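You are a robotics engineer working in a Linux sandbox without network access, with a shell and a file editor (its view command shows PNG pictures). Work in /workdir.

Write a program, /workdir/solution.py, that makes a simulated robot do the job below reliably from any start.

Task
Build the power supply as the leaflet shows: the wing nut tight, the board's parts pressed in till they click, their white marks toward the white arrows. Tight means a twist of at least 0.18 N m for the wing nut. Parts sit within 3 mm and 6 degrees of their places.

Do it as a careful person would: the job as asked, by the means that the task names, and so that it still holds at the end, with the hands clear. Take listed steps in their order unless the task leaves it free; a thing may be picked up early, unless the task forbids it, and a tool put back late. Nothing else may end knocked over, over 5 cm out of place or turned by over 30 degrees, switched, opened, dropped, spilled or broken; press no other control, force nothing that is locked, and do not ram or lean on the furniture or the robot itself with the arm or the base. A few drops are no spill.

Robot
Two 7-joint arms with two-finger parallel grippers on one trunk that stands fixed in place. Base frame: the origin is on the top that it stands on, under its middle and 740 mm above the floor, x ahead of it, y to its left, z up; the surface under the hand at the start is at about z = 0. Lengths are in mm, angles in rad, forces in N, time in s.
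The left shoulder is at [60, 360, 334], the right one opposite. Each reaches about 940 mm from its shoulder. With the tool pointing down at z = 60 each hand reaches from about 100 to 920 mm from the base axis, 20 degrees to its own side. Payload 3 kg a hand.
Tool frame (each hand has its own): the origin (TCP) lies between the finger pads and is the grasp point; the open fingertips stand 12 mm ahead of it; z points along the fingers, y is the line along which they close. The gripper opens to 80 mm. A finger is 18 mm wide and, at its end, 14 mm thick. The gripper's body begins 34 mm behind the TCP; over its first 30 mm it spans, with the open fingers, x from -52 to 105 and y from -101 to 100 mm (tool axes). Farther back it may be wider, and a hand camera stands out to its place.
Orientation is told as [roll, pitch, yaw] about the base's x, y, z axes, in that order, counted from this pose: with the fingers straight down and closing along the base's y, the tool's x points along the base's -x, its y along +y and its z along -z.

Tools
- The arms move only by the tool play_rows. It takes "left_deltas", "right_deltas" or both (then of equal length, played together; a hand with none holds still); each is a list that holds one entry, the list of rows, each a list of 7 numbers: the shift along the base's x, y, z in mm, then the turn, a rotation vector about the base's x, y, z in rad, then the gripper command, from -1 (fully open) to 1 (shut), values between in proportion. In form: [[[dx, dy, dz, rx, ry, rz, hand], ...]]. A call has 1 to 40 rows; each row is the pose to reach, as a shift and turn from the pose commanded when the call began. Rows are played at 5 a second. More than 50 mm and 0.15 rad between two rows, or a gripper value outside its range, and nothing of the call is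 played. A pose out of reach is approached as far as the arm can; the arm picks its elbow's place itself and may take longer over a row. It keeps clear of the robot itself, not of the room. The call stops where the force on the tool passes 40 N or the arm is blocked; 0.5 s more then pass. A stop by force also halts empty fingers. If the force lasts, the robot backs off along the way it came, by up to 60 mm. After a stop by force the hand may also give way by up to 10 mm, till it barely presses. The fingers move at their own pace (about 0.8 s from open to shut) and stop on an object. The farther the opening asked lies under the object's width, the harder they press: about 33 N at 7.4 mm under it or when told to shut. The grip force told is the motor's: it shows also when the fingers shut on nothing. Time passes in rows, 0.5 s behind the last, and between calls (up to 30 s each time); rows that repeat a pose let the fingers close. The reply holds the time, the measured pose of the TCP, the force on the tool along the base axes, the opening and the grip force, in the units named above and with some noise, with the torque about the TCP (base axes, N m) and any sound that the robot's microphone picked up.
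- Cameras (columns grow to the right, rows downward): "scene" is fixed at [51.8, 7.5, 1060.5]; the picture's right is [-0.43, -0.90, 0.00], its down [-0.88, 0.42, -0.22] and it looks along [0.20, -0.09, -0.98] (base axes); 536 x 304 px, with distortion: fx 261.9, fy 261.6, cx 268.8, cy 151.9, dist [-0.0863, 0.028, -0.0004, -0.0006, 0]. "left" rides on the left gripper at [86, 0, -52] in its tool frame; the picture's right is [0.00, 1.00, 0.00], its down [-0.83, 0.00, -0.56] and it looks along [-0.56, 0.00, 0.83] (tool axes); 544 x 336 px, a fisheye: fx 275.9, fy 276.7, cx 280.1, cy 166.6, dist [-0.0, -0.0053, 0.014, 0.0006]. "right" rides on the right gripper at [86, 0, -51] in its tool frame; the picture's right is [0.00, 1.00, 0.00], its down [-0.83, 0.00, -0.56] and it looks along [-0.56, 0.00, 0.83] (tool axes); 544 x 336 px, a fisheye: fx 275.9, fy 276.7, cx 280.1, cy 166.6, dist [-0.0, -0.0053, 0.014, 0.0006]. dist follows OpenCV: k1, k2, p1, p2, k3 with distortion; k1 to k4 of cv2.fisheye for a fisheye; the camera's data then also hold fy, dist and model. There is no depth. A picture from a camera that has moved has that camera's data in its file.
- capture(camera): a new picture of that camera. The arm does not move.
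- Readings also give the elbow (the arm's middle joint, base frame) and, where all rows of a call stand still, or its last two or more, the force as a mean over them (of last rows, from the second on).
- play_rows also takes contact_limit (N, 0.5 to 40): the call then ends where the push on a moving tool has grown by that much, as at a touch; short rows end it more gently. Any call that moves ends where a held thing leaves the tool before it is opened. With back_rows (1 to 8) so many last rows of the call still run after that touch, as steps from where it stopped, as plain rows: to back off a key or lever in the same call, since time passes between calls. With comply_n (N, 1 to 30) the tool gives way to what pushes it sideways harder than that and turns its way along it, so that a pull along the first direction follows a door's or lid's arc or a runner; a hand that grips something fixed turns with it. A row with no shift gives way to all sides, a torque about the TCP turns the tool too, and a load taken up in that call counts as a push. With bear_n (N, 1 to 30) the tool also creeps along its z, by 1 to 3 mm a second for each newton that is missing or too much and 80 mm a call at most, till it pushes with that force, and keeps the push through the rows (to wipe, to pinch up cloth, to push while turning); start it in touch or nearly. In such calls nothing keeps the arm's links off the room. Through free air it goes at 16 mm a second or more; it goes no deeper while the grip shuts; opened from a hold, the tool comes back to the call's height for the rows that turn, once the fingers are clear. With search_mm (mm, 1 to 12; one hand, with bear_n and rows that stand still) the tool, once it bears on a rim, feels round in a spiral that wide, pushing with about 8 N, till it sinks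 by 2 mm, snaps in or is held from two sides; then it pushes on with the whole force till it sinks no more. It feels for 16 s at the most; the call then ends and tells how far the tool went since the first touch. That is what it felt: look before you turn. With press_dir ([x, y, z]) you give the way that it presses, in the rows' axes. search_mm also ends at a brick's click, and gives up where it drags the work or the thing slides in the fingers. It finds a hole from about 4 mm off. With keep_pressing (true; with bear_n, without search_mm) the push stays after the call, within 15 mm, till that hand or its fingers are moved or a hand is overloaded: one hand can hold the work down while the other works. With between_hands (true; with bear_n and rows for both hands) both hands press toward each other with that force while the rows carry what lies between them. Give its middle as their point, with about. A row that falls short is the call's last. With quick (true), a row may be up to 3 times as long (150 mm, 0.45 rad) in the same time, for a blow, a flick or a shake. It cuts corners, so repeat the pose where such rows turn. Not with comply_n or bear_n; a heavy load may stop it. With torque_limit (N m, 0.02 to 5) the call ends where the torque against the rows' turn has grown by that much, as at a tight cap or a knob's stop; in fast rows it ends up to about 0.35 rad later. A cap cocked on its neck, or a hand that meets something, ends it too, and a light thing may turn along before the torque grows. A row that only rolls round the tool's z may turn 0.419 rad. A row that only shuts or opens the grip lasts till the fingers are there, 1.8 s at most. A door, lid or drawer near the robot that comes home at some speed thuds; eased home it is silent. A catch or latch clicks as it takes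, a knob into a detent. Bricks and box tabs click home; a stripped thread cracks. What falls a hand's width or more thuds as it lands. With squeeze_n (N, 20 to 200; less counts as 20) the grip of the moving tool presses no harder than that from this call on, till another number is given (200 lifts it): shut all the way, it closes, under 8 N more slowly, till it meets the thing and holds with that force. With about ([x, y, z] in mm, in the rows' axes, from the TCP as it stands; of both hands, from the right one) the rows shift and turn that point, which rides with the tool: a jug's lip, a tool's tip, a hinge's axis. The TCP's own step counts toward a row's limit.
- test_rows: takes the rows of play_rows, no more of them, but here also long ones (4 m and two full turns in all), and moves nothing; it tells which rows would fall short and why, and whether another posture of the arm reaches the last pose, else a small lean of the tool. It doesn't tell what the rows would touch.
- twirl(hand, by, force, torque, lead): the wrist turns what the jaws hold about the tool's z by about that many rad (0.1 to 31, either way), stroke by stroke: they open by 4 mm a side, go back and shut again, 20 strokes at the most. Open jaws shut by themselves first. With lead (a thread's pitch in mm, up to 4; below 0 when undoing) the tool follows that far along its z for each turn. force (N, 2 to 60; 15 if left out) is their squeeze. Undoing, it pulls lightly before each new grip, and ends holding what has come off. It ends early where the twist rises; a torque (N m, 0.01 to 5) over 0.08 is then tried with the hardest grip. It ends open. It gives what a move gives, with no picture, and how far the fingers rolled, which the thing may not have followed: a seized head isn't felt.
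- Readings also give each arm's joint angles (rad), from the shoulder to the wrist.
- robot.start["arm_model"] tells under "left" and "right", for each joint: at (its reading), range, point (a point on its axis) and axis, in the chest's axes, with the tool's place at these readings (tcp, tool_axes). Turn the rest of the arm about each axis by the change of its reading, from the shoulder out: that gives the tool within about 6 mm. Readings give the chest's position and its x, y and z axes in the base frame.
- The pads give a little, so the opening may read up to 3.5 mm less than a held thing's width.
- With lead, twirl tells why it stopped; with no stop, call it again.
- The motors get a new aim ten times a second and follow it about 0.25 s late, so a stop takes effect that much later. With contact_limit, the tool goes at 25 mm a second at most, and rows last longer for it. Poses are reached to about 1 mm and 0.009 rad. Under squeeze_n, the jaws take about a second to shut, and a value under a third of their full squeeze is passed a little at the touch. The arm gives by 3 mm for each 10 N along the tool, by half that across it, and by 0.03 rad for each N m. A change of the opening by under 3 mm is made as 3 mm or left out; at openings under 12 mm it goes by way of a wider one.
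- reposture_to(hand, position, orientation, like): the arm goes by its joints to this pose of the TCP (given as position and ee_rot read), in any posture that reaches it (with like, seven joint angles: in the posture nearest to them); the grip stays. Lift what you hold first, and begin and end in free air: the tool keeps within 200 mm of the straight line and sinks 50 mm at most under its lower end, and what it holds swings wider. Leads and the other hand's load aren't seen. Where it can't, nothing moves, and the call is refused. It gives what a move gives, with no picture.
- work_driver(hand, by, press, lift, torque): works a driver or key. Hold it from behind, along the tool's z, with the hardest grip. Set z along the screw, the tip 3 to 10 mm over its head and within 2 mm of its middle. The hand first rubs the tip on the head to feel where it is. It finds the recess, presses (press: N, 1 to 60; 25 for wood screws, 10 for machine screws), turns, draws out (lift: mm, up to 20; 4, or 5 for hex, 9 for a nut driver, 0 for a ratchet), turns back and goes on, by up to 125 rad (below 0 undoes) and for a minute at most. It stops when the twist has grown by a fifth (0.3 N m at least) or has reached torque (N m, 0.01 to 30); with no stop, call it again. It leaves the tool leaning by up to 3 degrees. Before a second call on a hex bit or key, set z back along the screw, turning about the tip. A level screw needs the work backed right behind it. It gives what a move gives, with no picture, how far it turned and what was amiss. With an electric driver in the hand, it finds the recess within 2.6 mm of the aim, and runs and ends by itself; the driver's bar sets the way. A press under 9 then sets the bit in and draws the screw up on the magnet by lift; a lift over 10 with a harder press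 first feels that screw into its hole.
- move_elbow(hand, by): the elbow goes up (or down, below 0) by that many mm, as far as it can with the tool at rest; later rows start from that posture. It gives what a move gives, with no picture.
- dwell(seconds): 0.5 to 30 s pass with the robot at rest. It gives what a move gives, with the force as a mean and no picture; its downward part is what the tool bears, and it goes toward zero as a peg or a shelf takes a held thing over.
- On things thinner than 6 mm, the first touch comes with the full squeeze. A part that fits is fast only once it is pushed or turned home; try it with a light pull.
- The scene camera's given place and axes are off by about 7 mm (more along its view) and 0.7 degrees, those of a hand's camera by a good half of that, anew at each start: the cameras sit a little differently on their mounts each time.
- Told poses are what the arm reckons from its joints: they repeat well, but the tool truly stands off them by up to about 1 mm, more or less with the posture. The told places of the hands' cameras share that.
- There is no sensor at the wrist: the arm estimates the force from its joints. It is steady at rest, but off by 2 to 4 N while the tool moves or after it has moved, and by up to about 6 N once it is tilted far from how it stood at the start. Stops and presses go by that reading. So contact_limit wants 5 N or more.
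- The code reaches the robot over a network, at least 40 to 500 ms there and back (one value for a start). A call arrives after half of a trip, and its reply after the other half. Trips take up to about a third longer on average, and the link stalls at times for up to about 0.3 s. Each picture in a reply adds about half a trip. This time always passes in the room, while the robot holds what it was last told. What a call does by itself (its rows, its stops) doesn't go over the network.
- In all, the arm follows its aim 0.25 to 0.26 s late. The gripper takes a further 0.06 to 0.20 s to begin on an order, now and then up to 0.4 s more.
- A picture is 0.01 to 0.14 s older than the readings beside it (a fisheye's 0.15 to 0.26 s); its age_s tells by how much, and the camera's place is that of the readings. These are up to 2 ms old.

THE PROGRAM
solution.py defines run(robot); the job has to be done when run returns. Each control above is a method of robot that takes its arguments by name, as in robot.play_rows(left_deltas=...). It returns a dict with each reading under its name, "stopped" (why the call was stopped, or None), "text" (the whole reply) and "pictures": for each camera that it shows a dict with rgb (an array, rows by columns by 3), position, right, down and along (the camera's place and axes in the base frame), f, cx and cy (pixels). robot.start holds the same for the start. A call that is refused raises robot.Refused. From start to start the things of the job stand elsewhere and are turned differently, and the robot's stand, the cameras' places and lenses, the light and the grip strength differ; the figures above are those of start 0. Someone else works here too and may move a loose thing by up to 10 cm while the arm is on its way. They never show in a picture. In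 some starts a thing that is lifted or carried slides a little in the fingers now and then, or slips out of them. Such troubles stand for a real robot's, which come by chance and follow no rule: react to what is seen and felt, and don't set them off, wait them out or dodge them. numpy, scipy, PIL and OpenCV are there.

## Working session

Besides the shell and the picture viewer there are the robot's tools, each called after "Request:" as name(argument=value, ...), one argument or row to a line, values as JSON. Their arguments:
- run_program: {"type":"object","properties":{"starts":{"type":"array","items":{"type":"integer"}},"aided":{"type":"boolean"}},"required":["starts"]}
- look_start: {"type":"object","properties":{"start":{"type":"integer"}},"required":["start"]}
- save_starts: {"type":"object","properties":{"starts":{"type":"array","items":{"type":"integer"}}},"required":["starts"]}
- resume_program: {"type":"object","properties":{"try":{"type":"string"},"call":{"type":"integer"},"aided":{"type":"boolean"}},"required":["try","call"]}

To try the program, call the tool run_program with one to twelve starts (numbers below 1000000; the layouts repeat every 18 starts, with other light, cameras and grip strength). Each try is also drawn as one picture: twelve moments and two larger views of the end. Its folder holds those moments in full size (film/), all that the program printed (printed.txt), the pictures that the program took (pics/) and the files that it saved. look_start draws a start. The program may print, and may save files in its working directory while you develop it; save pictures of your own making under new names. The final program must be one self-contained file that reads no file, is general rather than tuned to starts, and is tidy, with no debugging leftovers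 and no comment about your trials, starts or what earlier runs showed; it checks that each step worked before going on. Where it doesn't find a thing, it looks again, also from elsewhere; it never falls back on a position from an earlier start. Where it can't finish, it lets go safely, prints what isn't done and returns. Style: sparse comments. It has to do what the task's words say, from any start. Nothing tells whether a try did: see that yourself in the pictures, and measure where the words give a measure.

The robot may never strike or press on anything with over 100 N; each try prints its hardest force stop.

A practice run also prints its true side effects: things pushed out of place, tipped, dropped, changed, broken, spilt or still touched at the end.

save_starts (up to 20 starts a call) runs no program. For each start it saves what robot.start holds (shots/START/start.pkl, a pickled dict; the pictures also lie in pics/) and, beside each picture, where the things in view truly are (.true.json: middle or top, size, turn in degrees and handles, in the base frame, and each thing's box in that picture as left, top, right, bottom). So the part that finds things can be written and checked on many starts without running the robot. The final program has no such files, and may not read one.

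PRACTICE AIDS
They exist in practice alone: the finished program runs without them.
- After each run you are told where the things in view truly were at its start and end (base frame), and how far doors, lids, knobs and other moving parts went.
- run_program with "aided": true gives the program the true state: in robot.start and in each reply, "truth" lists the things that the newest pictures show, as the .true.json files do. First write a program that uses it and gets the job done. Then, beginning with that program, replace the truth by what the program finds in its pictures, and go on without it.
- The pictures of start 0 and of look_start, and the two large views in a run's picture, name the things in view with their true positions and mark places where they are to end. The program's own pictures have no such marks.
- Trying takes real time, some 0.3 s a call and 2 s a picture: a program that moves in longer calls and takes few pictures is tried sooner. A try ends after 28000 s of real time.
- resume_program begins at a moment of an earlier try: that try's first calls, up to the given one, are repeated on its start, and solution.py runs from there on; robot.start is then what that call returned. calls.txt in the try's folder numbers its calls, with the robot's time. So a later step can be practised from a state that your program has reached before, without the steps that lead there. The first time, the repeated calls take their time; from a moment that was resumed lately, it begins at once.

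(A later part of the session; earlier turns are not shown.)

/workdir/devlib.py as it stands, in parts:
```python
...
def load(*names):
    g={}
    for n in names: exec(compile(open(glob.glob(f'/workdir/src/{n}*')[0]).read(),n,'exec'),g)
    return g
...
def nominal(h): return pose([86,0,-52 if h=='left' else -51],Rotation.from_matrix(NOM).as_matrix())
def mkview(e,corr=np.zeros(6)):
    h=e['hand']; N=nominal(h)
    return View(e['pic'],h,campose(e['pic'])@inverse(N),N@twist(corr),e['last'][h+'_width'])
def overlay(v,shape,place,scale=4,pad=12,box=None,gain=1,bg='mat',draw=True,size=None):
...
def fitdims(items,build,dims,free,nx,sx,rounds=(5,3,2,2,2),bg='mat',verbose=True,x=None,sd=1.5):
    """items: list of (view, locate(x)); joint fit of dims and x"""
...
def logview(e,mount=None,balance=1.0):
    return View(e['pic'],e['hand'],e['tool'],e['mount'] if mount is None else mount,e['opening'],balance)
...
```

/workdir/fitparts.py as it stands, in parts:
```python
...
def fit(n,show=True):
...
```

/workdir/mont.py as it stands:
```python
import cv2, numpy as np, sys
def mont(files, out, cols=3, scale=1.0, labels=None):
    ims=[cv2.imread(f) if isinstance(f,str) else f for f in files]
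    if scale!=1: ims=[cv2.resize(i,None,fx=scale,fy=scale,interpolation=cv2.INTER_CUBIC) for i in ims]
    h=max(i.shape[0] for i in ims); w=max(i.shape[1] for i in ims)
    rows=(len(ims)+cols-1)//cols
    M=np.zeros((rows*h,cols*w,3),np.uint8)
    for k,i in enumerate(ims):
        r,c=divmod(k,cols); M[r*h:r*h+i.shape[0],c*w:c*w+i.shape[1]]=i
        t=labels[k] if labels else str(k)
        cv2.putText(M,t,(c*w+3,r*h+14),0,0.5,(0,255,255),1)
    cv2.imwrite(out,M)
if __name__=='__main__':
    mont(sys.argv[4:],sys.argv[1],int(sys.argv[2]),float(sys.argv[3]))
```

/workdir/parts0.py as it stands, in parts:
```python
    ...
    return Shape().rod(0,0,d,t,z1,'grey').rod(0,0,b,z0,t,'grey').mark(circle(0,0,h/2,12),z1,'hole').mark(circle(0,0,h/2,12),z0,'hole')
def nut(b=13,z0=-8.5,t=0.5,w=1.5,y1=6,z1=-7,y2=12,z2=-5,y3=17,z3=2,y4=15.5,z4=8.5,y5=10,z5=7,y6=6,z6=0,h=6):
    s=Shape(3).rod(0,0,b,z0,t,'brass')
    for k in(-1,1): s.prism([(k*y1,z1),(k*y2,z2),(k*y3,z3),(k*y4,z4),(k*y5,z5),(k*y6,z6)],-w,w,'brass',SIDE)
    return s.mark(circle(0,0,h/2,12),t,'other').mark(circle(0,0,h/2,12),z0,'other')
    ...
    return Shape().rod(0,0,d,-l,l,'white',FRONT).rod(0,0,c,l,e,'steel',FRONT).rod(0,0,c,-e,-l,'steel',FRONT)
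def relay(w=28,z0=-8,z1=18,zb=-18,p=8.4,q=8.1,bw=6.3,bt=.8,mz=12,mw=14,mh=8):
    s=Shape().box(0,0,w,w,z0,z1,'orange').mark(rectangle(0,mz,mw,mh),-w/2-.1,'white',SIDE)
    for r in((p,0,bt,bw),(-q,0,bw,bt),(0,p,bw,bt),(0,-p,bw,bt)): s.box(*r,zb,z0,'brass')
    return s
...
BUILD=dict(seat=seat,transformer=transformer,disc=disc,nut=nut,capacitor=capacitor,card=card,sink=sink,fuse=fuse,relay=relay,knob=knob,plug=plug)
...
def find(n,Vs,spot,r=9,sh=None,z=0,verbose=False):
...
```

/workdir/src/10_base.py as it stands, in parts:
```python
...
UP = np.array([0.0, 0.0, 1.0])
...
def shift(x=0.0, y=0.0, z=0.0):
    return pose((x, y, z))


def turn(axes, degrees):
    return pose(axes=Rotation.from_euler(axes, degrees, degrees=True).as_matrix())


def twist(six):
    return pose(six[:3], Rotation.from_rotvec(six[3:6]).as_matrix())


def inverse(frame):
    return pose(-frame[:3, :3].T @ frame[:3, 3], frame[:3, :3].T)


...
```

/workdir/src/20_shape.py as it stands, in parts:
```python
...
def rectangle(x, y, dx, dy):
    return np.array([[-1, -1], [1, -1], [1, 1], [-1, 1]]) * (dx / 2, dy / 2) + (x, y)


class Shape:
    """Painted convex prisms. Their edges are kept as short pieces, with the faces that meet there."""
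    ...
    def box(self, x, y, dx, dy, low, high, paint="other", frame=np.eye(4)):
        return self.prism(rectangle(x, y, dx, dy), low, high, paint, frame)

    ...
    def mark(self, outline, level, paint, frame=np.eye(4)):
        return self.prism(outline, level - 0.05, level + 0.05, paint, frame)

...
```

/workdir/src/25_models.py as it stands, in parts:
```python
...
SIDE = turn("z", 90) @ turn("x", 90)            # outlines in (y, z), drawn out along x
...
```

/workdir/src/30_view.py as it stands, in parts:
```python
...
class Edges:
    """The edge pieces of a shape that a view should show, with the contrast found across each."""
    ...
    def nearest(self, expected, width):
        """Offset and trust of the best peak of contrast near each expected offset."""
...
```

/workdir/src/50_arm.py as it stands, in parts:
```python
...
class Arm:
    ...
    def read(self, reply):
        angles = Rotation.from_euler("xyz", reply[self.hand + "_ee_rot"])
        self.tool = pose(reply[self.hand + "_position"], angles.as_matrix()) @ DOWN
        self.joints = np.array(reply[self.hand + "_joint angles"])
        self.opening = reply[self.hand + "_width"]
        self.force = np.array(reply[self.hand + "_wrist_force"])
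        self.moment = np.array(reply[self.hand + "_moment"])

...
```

View /workdir/tmp/a.png

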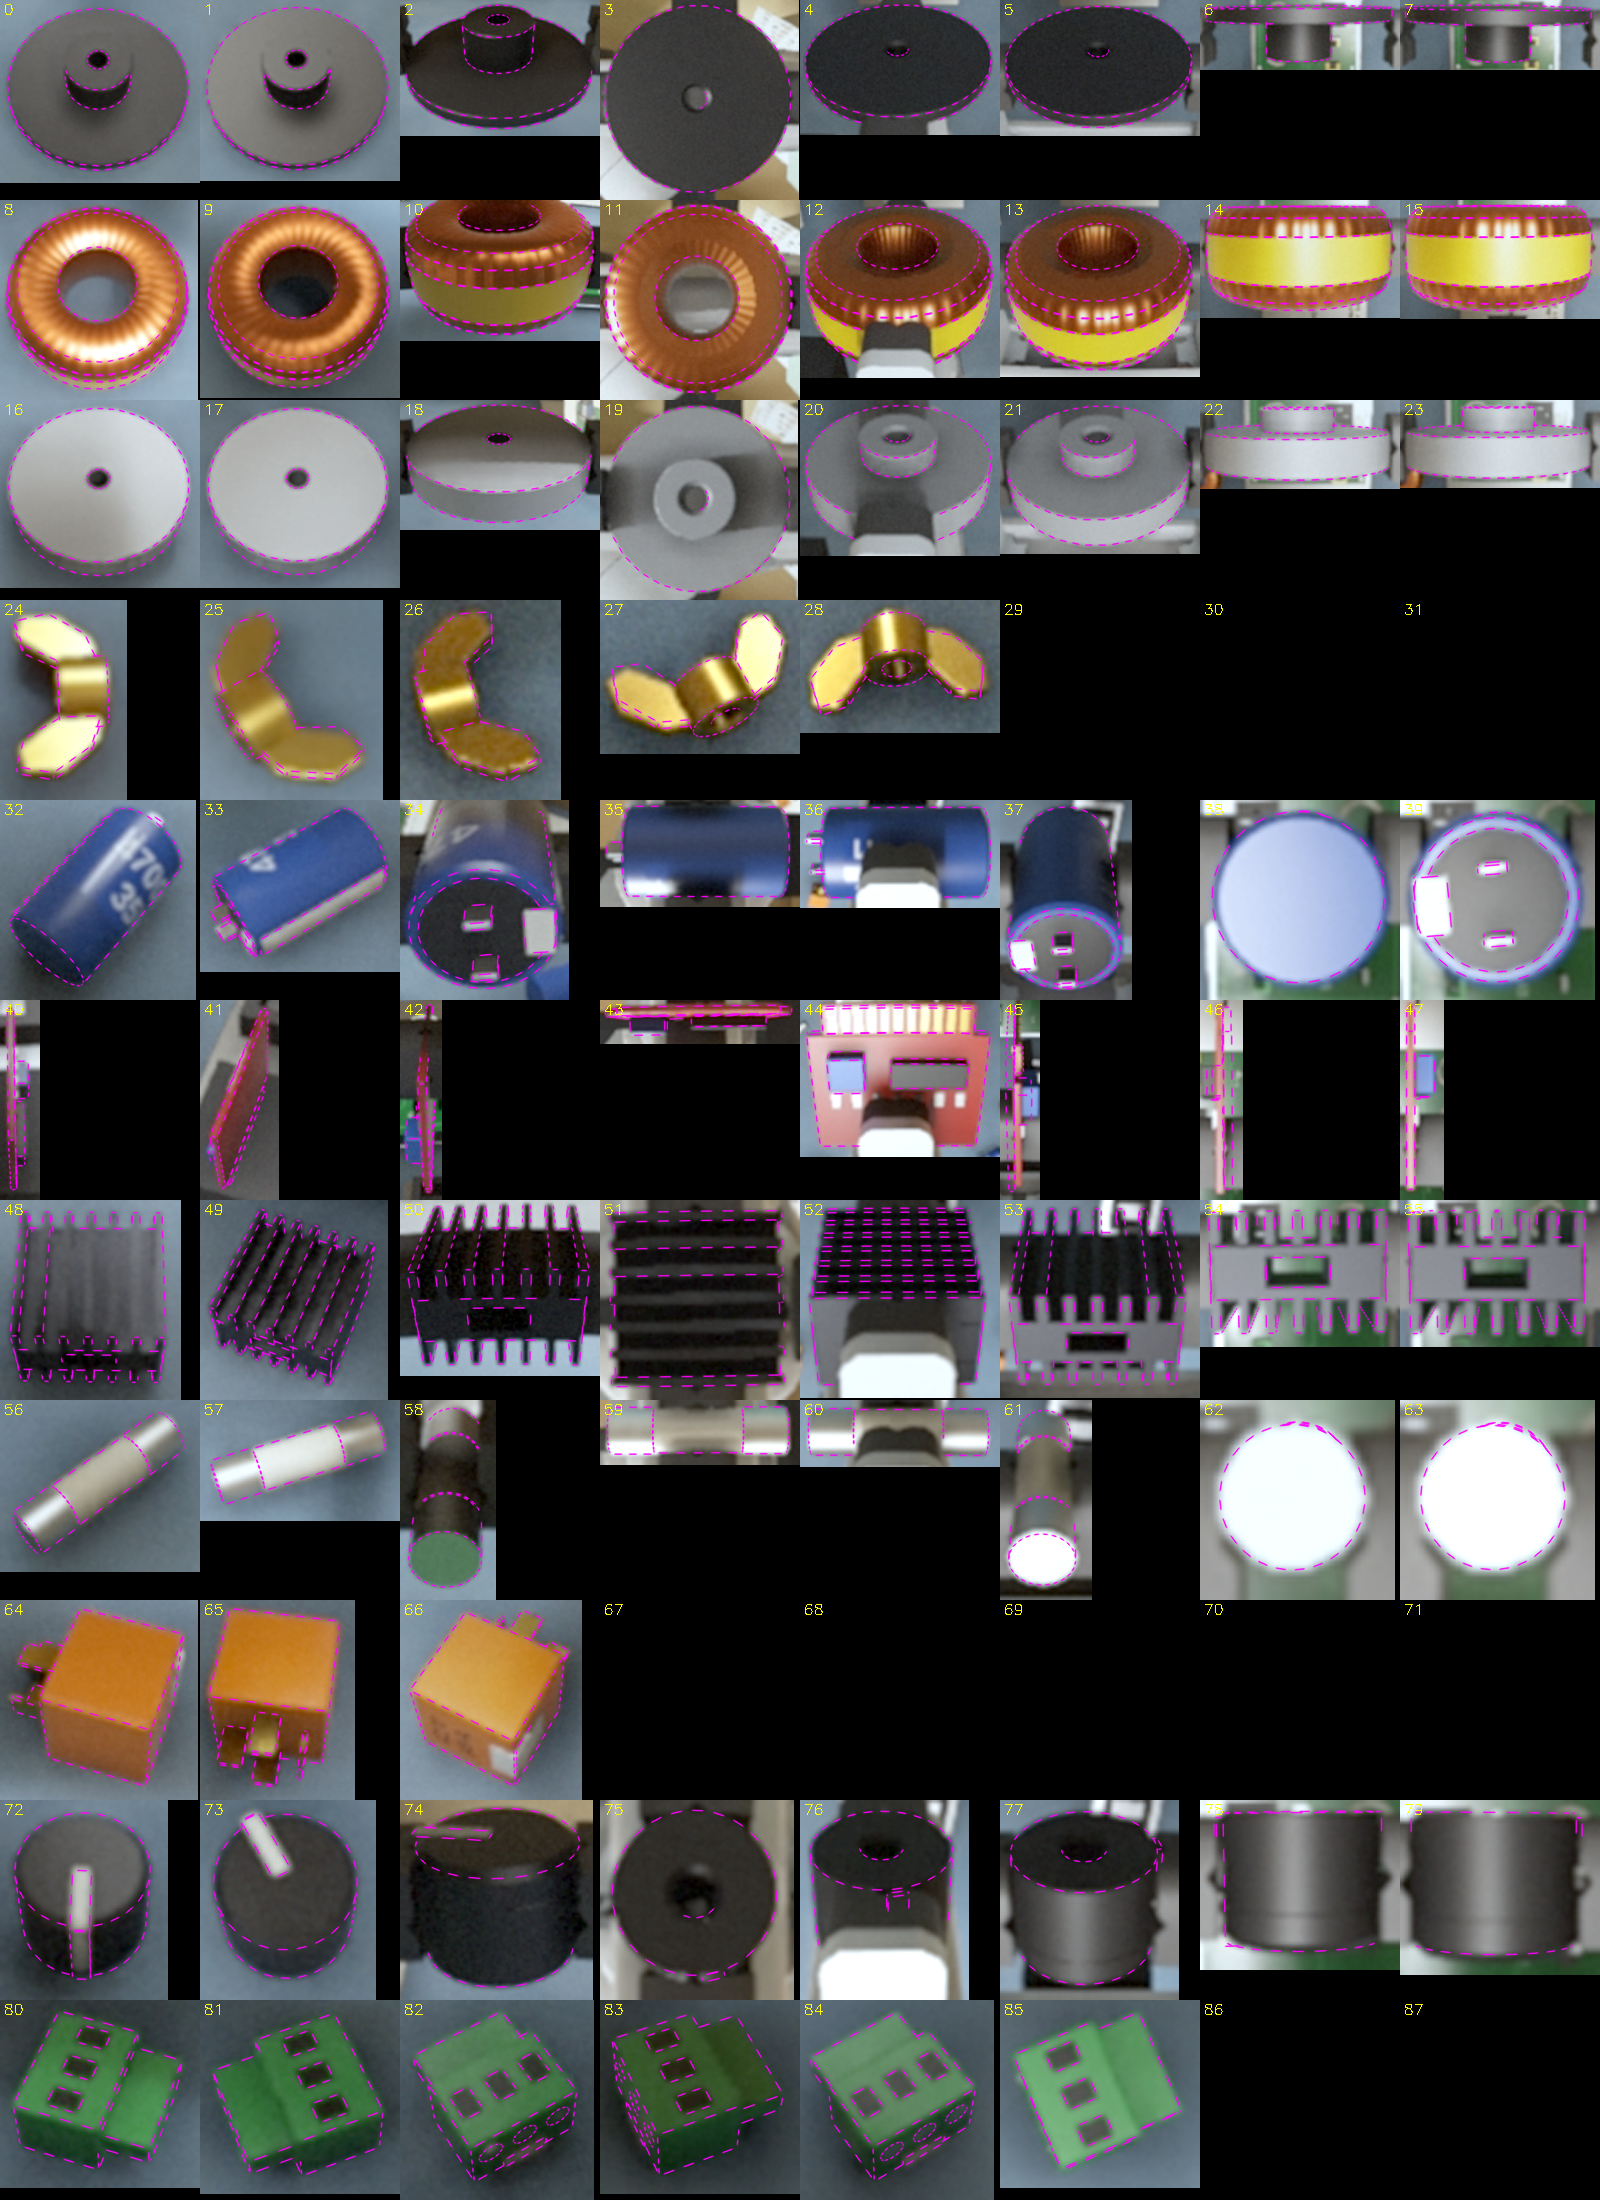

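```bash
cd /workdir && python - <<'E'
s=open('parts0.py').read()
s=s.replace("mz=12,mw=14,mh=8):","mz=13.5,mw=14,mh=8,mx=6):").replace("-w/2-.1,'white',SIDE)\n","-w/2-.1,'white',SIDE).mark(rectangle(mx/2-w/2,0,mx,mw),z1+.1,'white')\n")
open('parts0.py','w').write(s)
E
cat > tmp/n1.py <<'E'
import sys; sys.path.insert(0,'.')
from fitparts import *
e=[e for e in L if e['tag']=='nut table'][1]; v=logview(e,None,W['left']); sh=nut()
P=find('nut',[v],[607,292,7]); E=Edges(v,sh,inverse(v.camera)@P,3,'other'); print(len(E.index),len(sh.ends)); print(E.points.round(1)[::6]); print(E.nearest(np.zeros(len(E.index)),1)[1].round(2))
s2=nut(y3=17.0001); print(len(s2.ends), np.abs(s2.ends-sh.ends).max())
r=fit('relay')+fit('nut'); mont([cv2.resize(i,None,fx=2,fy=2) for i in r],'tmp/a.png',4)
E
python tmp/n1.py
```

```text
left [ 0.14 -3.05 -0.02] [-0.42  0.13  0.35] [-0.33  1.1  -0.21] -0.2
right [-4.66 -0.8   3.73] [ 0.1   0.31 -0.24] [0.16 0.74 0.06] -0.09
76 212
[[ -4.6   4.6   0.5]
 [ -4.6  -4.6   0.5]
 [  4.6   4.6  -8.5]
 [ -6.5   0.   -8.5]
 [  3.2  -5.6  -8.5]
 [ -0.9   6.5  -1. ]
 [  1.5 -12.8  -3.8]
 [ -1.5 -11.4   7.4]
 [ -1.5 -12.8  -3.8]
 [  1.5   7.5  -6.5]
 [ -1.5  12.8  -3.8]
 [ -1.5  11.4   7.4]
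 [ -2.6   1.5  -8.4]]
[0.56 0.64 0.68 0.77 0.78 0.64 0.57 0.52 0.29 0.72 0.59 0.7  0.7  0.66 0.67 0.24 0.56 0.7  0.75 0.78 0.74 0.61 0.25 0.19 0.69 0.69 0.68 0.71 0.12 0.07 0.21 0.25 0.65
 0.48 0.53 0.61 0.57 0.72 0.65 0.41 0.64 0.48 0.59 0.5  0.49 0.7  0.76 0.79 0.79 0.31 0.31 0.19 0.57 0.22 0.04 0.54 0.42 0.58 0.49 0.61 0.54 0.51 0.53 0.6  0.53 0.54
 0.51 0.52 0.64 0.36 0.59 0.27 0.4  0.44 0.53 0.52]
212 9.999999999976694e-05
relay: w=27.46,z0=-7.80,z1=17.86,zb=-17.86,p=8.84,q=8.08,bw=5.93,bt=1.11,mz=13.26,mw=14.38,mh=7.88,mx=6.40
nut: b=13.12,z0=-8.43,t=0.51,w=1.50,y1=6.00,z1=-7.00,y2=12.00,z2=-5.00,y3=17.00,z3=2.00,y4=15.50,z4=8.50,y5=9.98,z5=7.02,y6=5.89,z6=0.08,h=5.89
```

```bash
cd /workdir && cat > tmp/n1.py <<'E'
import sys; sys.path.insert(0,'.')
from fitparts import *
import fitparts,devlib
o=devlib.fitdims
fitparts.fitdims=lambda *a,**k:o(*a,**{**k,'verbose':True})
print(inspect.signature(BUILD['nut']))
r=fit('nut'); mont([cv2.resize(i,None,fx=2,fy=2) for i in r],'tmp/a.png',3)
E
python tmp/n1.py
```

```text
left [ 0.14 -3.05 -0.02] [-0.42  0.13  0.35] [-0.33  1.1  -0.21] -0.2
right [-4.66 -0.8   3.73] [ 0.1   0.31 -0.24] [0.16 0.74 0.06] -0.09
(b=13, z0=-8.5, t=0.5, w=1.5, y1=6, z1=-7, y2=12, z2=-5, y3=17, z3=2, y4=15.5, z4=8.5, y5=10, z5=7, y6=6, z6=0, h=6)
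nut: rms 0.82 share 0.99 394
rms 0.711 share 0.97 392
rms 0.504 share 0.86 394

rms 0.387 share 0.93 387
rms 0.382 share 0.92 247
rms 0.324 share 0.88 246
rms 0.335 share 0.84 212
b=13.12, z0=-8.43(±0.5), t=0.51(±0.5), w=1.50(±0.8), y1=6.00(±0.8), z1=-7.00(±0.8), y2=12.00(±0.8), z2=-5.00(±0.8), y3=17.00(±0.8), z3=2.00(±0.8), y4=15.50(±0.8), z4=8.50(±0.8), y5=9.98(±0.8), z5=7.02(±0.8), y6=5.89(±0.6), z6=0.08(±0.7), h=5.89(±0.4)
b=13.12,z0=-8.43,t=0.51,w=1.50,y1=6.00,z1=-7.00,y2=12.00,z2=-5.00,y3=17.00,z3=2.00,y4=15.50,z4=8.50,y5=9.98,z5=7.02,y6=5.89,z6=0.08,h=5.89
```

View /workdir/tmp/a.png

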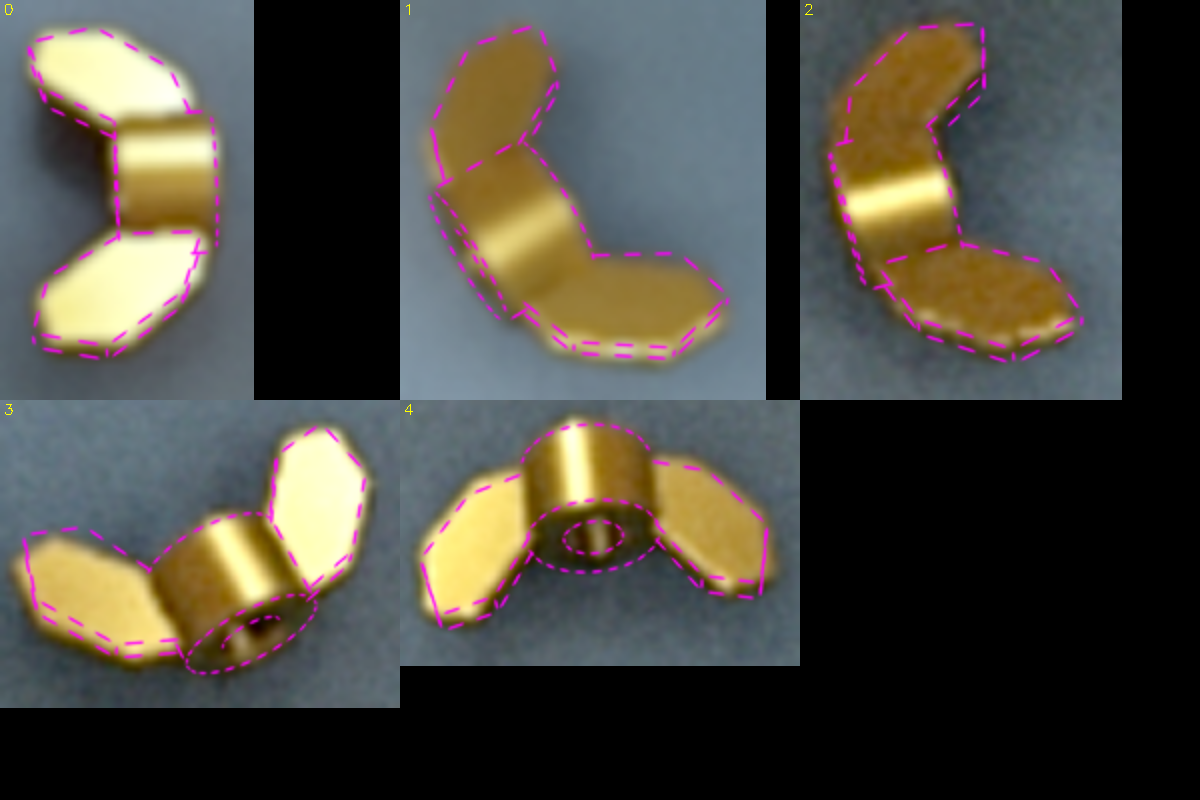

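```bash
cd /workdir && python - <<'E'
s=open('parts0.py').read()
s=s.replace("w=1.5,y1=6,z1=-7,y2=12,z2=-5,y3=17,z3=2,y4=15.5,z4=8.5,y5=10,z5=7,y6=6,z6=0,h=6):","w=1.25,z1=-7.6,y2=11.5,z2=-5.5,y3=17,z3=2,y4=15.5,z4=8.5,y5=10.5,z5=6.5,z6=-.3,h=6):\n    y1=y6=5.8")
open('parts0.py','w').write(s)
E
python tmp/n1.py | tail -7
```

```text
rms 0.409 share 0.92 377
rms 0.376 share 0.92 242
rms 0.336 share 0.84 211
rms 0.359 share 0.88 386
b=12.65(±0.2), z0=-8.41(±0.3), t=0.57(±0.3), w=0.19, z1=-7.70(±0.3), y2=11.65(±0.2), z2=-5.98(±0.3), y3=17.22, z3=1.39(±0.3), y4=16.25, z4=8.42(±0.3), y5=11.13(±0.2), z5=7.33(±0.3), z6=0.01(±0.3), h=5.87(±0.4)
b=12.65,z0=-8.41,t=0.57,w=0.19,z1=-7.70,y2=11.65,z2=-5.98,y3=17.22,z3=1.39,y4=16.25,z4=8.42,y5=11.13,z5=7.33,z6=0.01,h=5.87
```

```bash
cd /workdir
cat > tmp/h1.py <<'E'
import sys; sys.path.insert(0,'.')
from devlib import *
L=pickle.load(open('runs/007_start3/log.pkl','rb'))
print([t for t in L[25]['last']['truth'] if 'holder' in t['name'] or 'card' in t['name']] if L[25]['last'].get('truth') else L[25]['truth'])
f=lambda i,g=1.4:cv2.rotate(np.clip(255*(L[i]['pic']['rgb'][...,::-1]/255)**(1/g),0,255).astype(np.uint8),cv2.ROTATE_180)
mont([f(i) for i in range(23,29)],'tmp/a.png',3,1)
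E
python tmp/h1.py
```

```text
[{'name': 'regulator card', 'centre': [317.0, -275.0, 35.0], 'size': [44.0, 6.0, 42.0], 'yaw': -83.0, 'tilt': 2, 'foot_top_z': [14.0, 56.0]}, {'name': 'parts holder', 'centre': [323.0, -303.0, 11.0], 'size': [230.0, 52.0, 22.0], 'yaw': -83.0, 'tilt': 0, 'foot_top_z': [0.0, 22.0]}]
```

View /workdir/tmp/a.png

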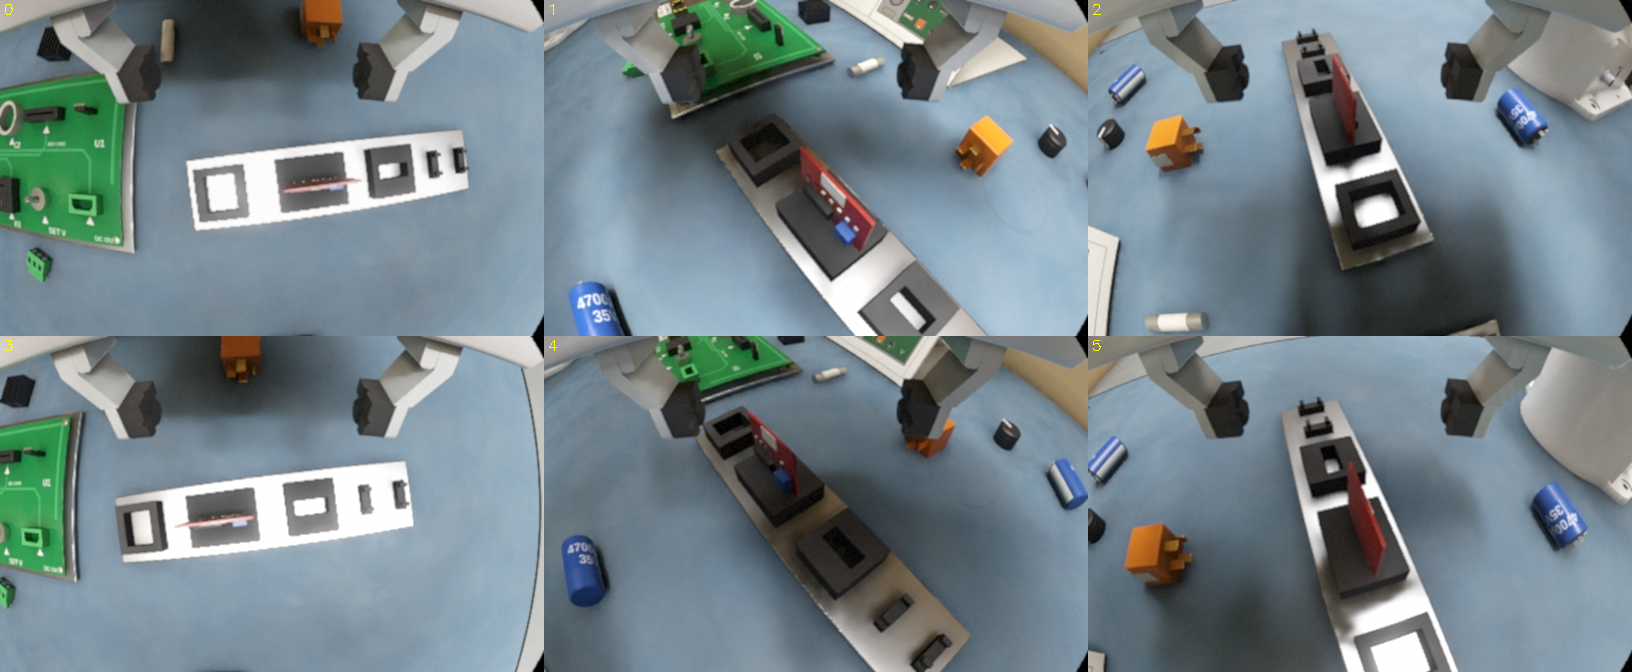

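```bash
cd /workdir && cat > tmp/h2.py <<'E'
import sys; sys.path.insert(0,'.')
from devlib import *
L=pickle.load(open('runs/007_start3/log.pkl','rb'))[23:32]
def holder(t=5,ay=88,ad=36,az=18,ai=23,by=28,bx=36,bl=46,bz=20,cy=-31,cx=36,cl=38,cz=20,ci=11,cj=22,f1=-75,f2=-103,fx=20,fl=7,fz=15):
    s=Shape(8).box(0,0,52,230,0,t,'steel').box(0,ay,ad,ad,t,az,'black').mark(rectangle(0,ay,ai,ai),az,'other').box(0,by,bx,bl,t,bz,'black').box(0,cy,cx,cl,t,cz,'black').mark(rectangle(0,cy,ci,cj),cz,'other')
    return s.box(0,f1,fx,fl,t,fz,'black').box(0,f2,fx,fl,t,fz,'black')
import inspect
D={k:p.default for k,p in inspect.signature(holder).parameters.items()}
Vs=[mkview(e) for e in L]
items=[(v,lambda x,v=v:inverse(v.tool@nominal('right')@twist(x[:6]))@shift(323+x[6],-303+x[7],0)@turn('z',7+x[8])) for v in Vs]
sx=[4,4,4,.01,.01,.01,.5,.5,.5]
D,x=fitdims(items,holder,D,list(D),9,sx,(14,10,7,5,3,2,2),sd=3); print(x)
mont([overlay(v,holder(**D),f(x),size=500,gain=1.3) for v,f in items[:6]],'tmp/a.png',3)
E
python tmp/h2.py | tail -3
```

```text
rms 0.413 share 0.86 1806
t=7.45, ay=91.39, ad=35.74, az=21.54, ai=24.39, by=28.07, bx=35.55, bl=46.48, bz=21.75, cy=-31.95, cx=35.59, cl=33.77, cz=21.64, ci=10.01, cj=33.84(±0.2), f1=-73.72, f2=-102.81, fx=21.36, fl=6.30, fz=15.40
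[-3.53  4.57 -3.11  0.    0.01  0.   -0.35  0.57  0.17]
```

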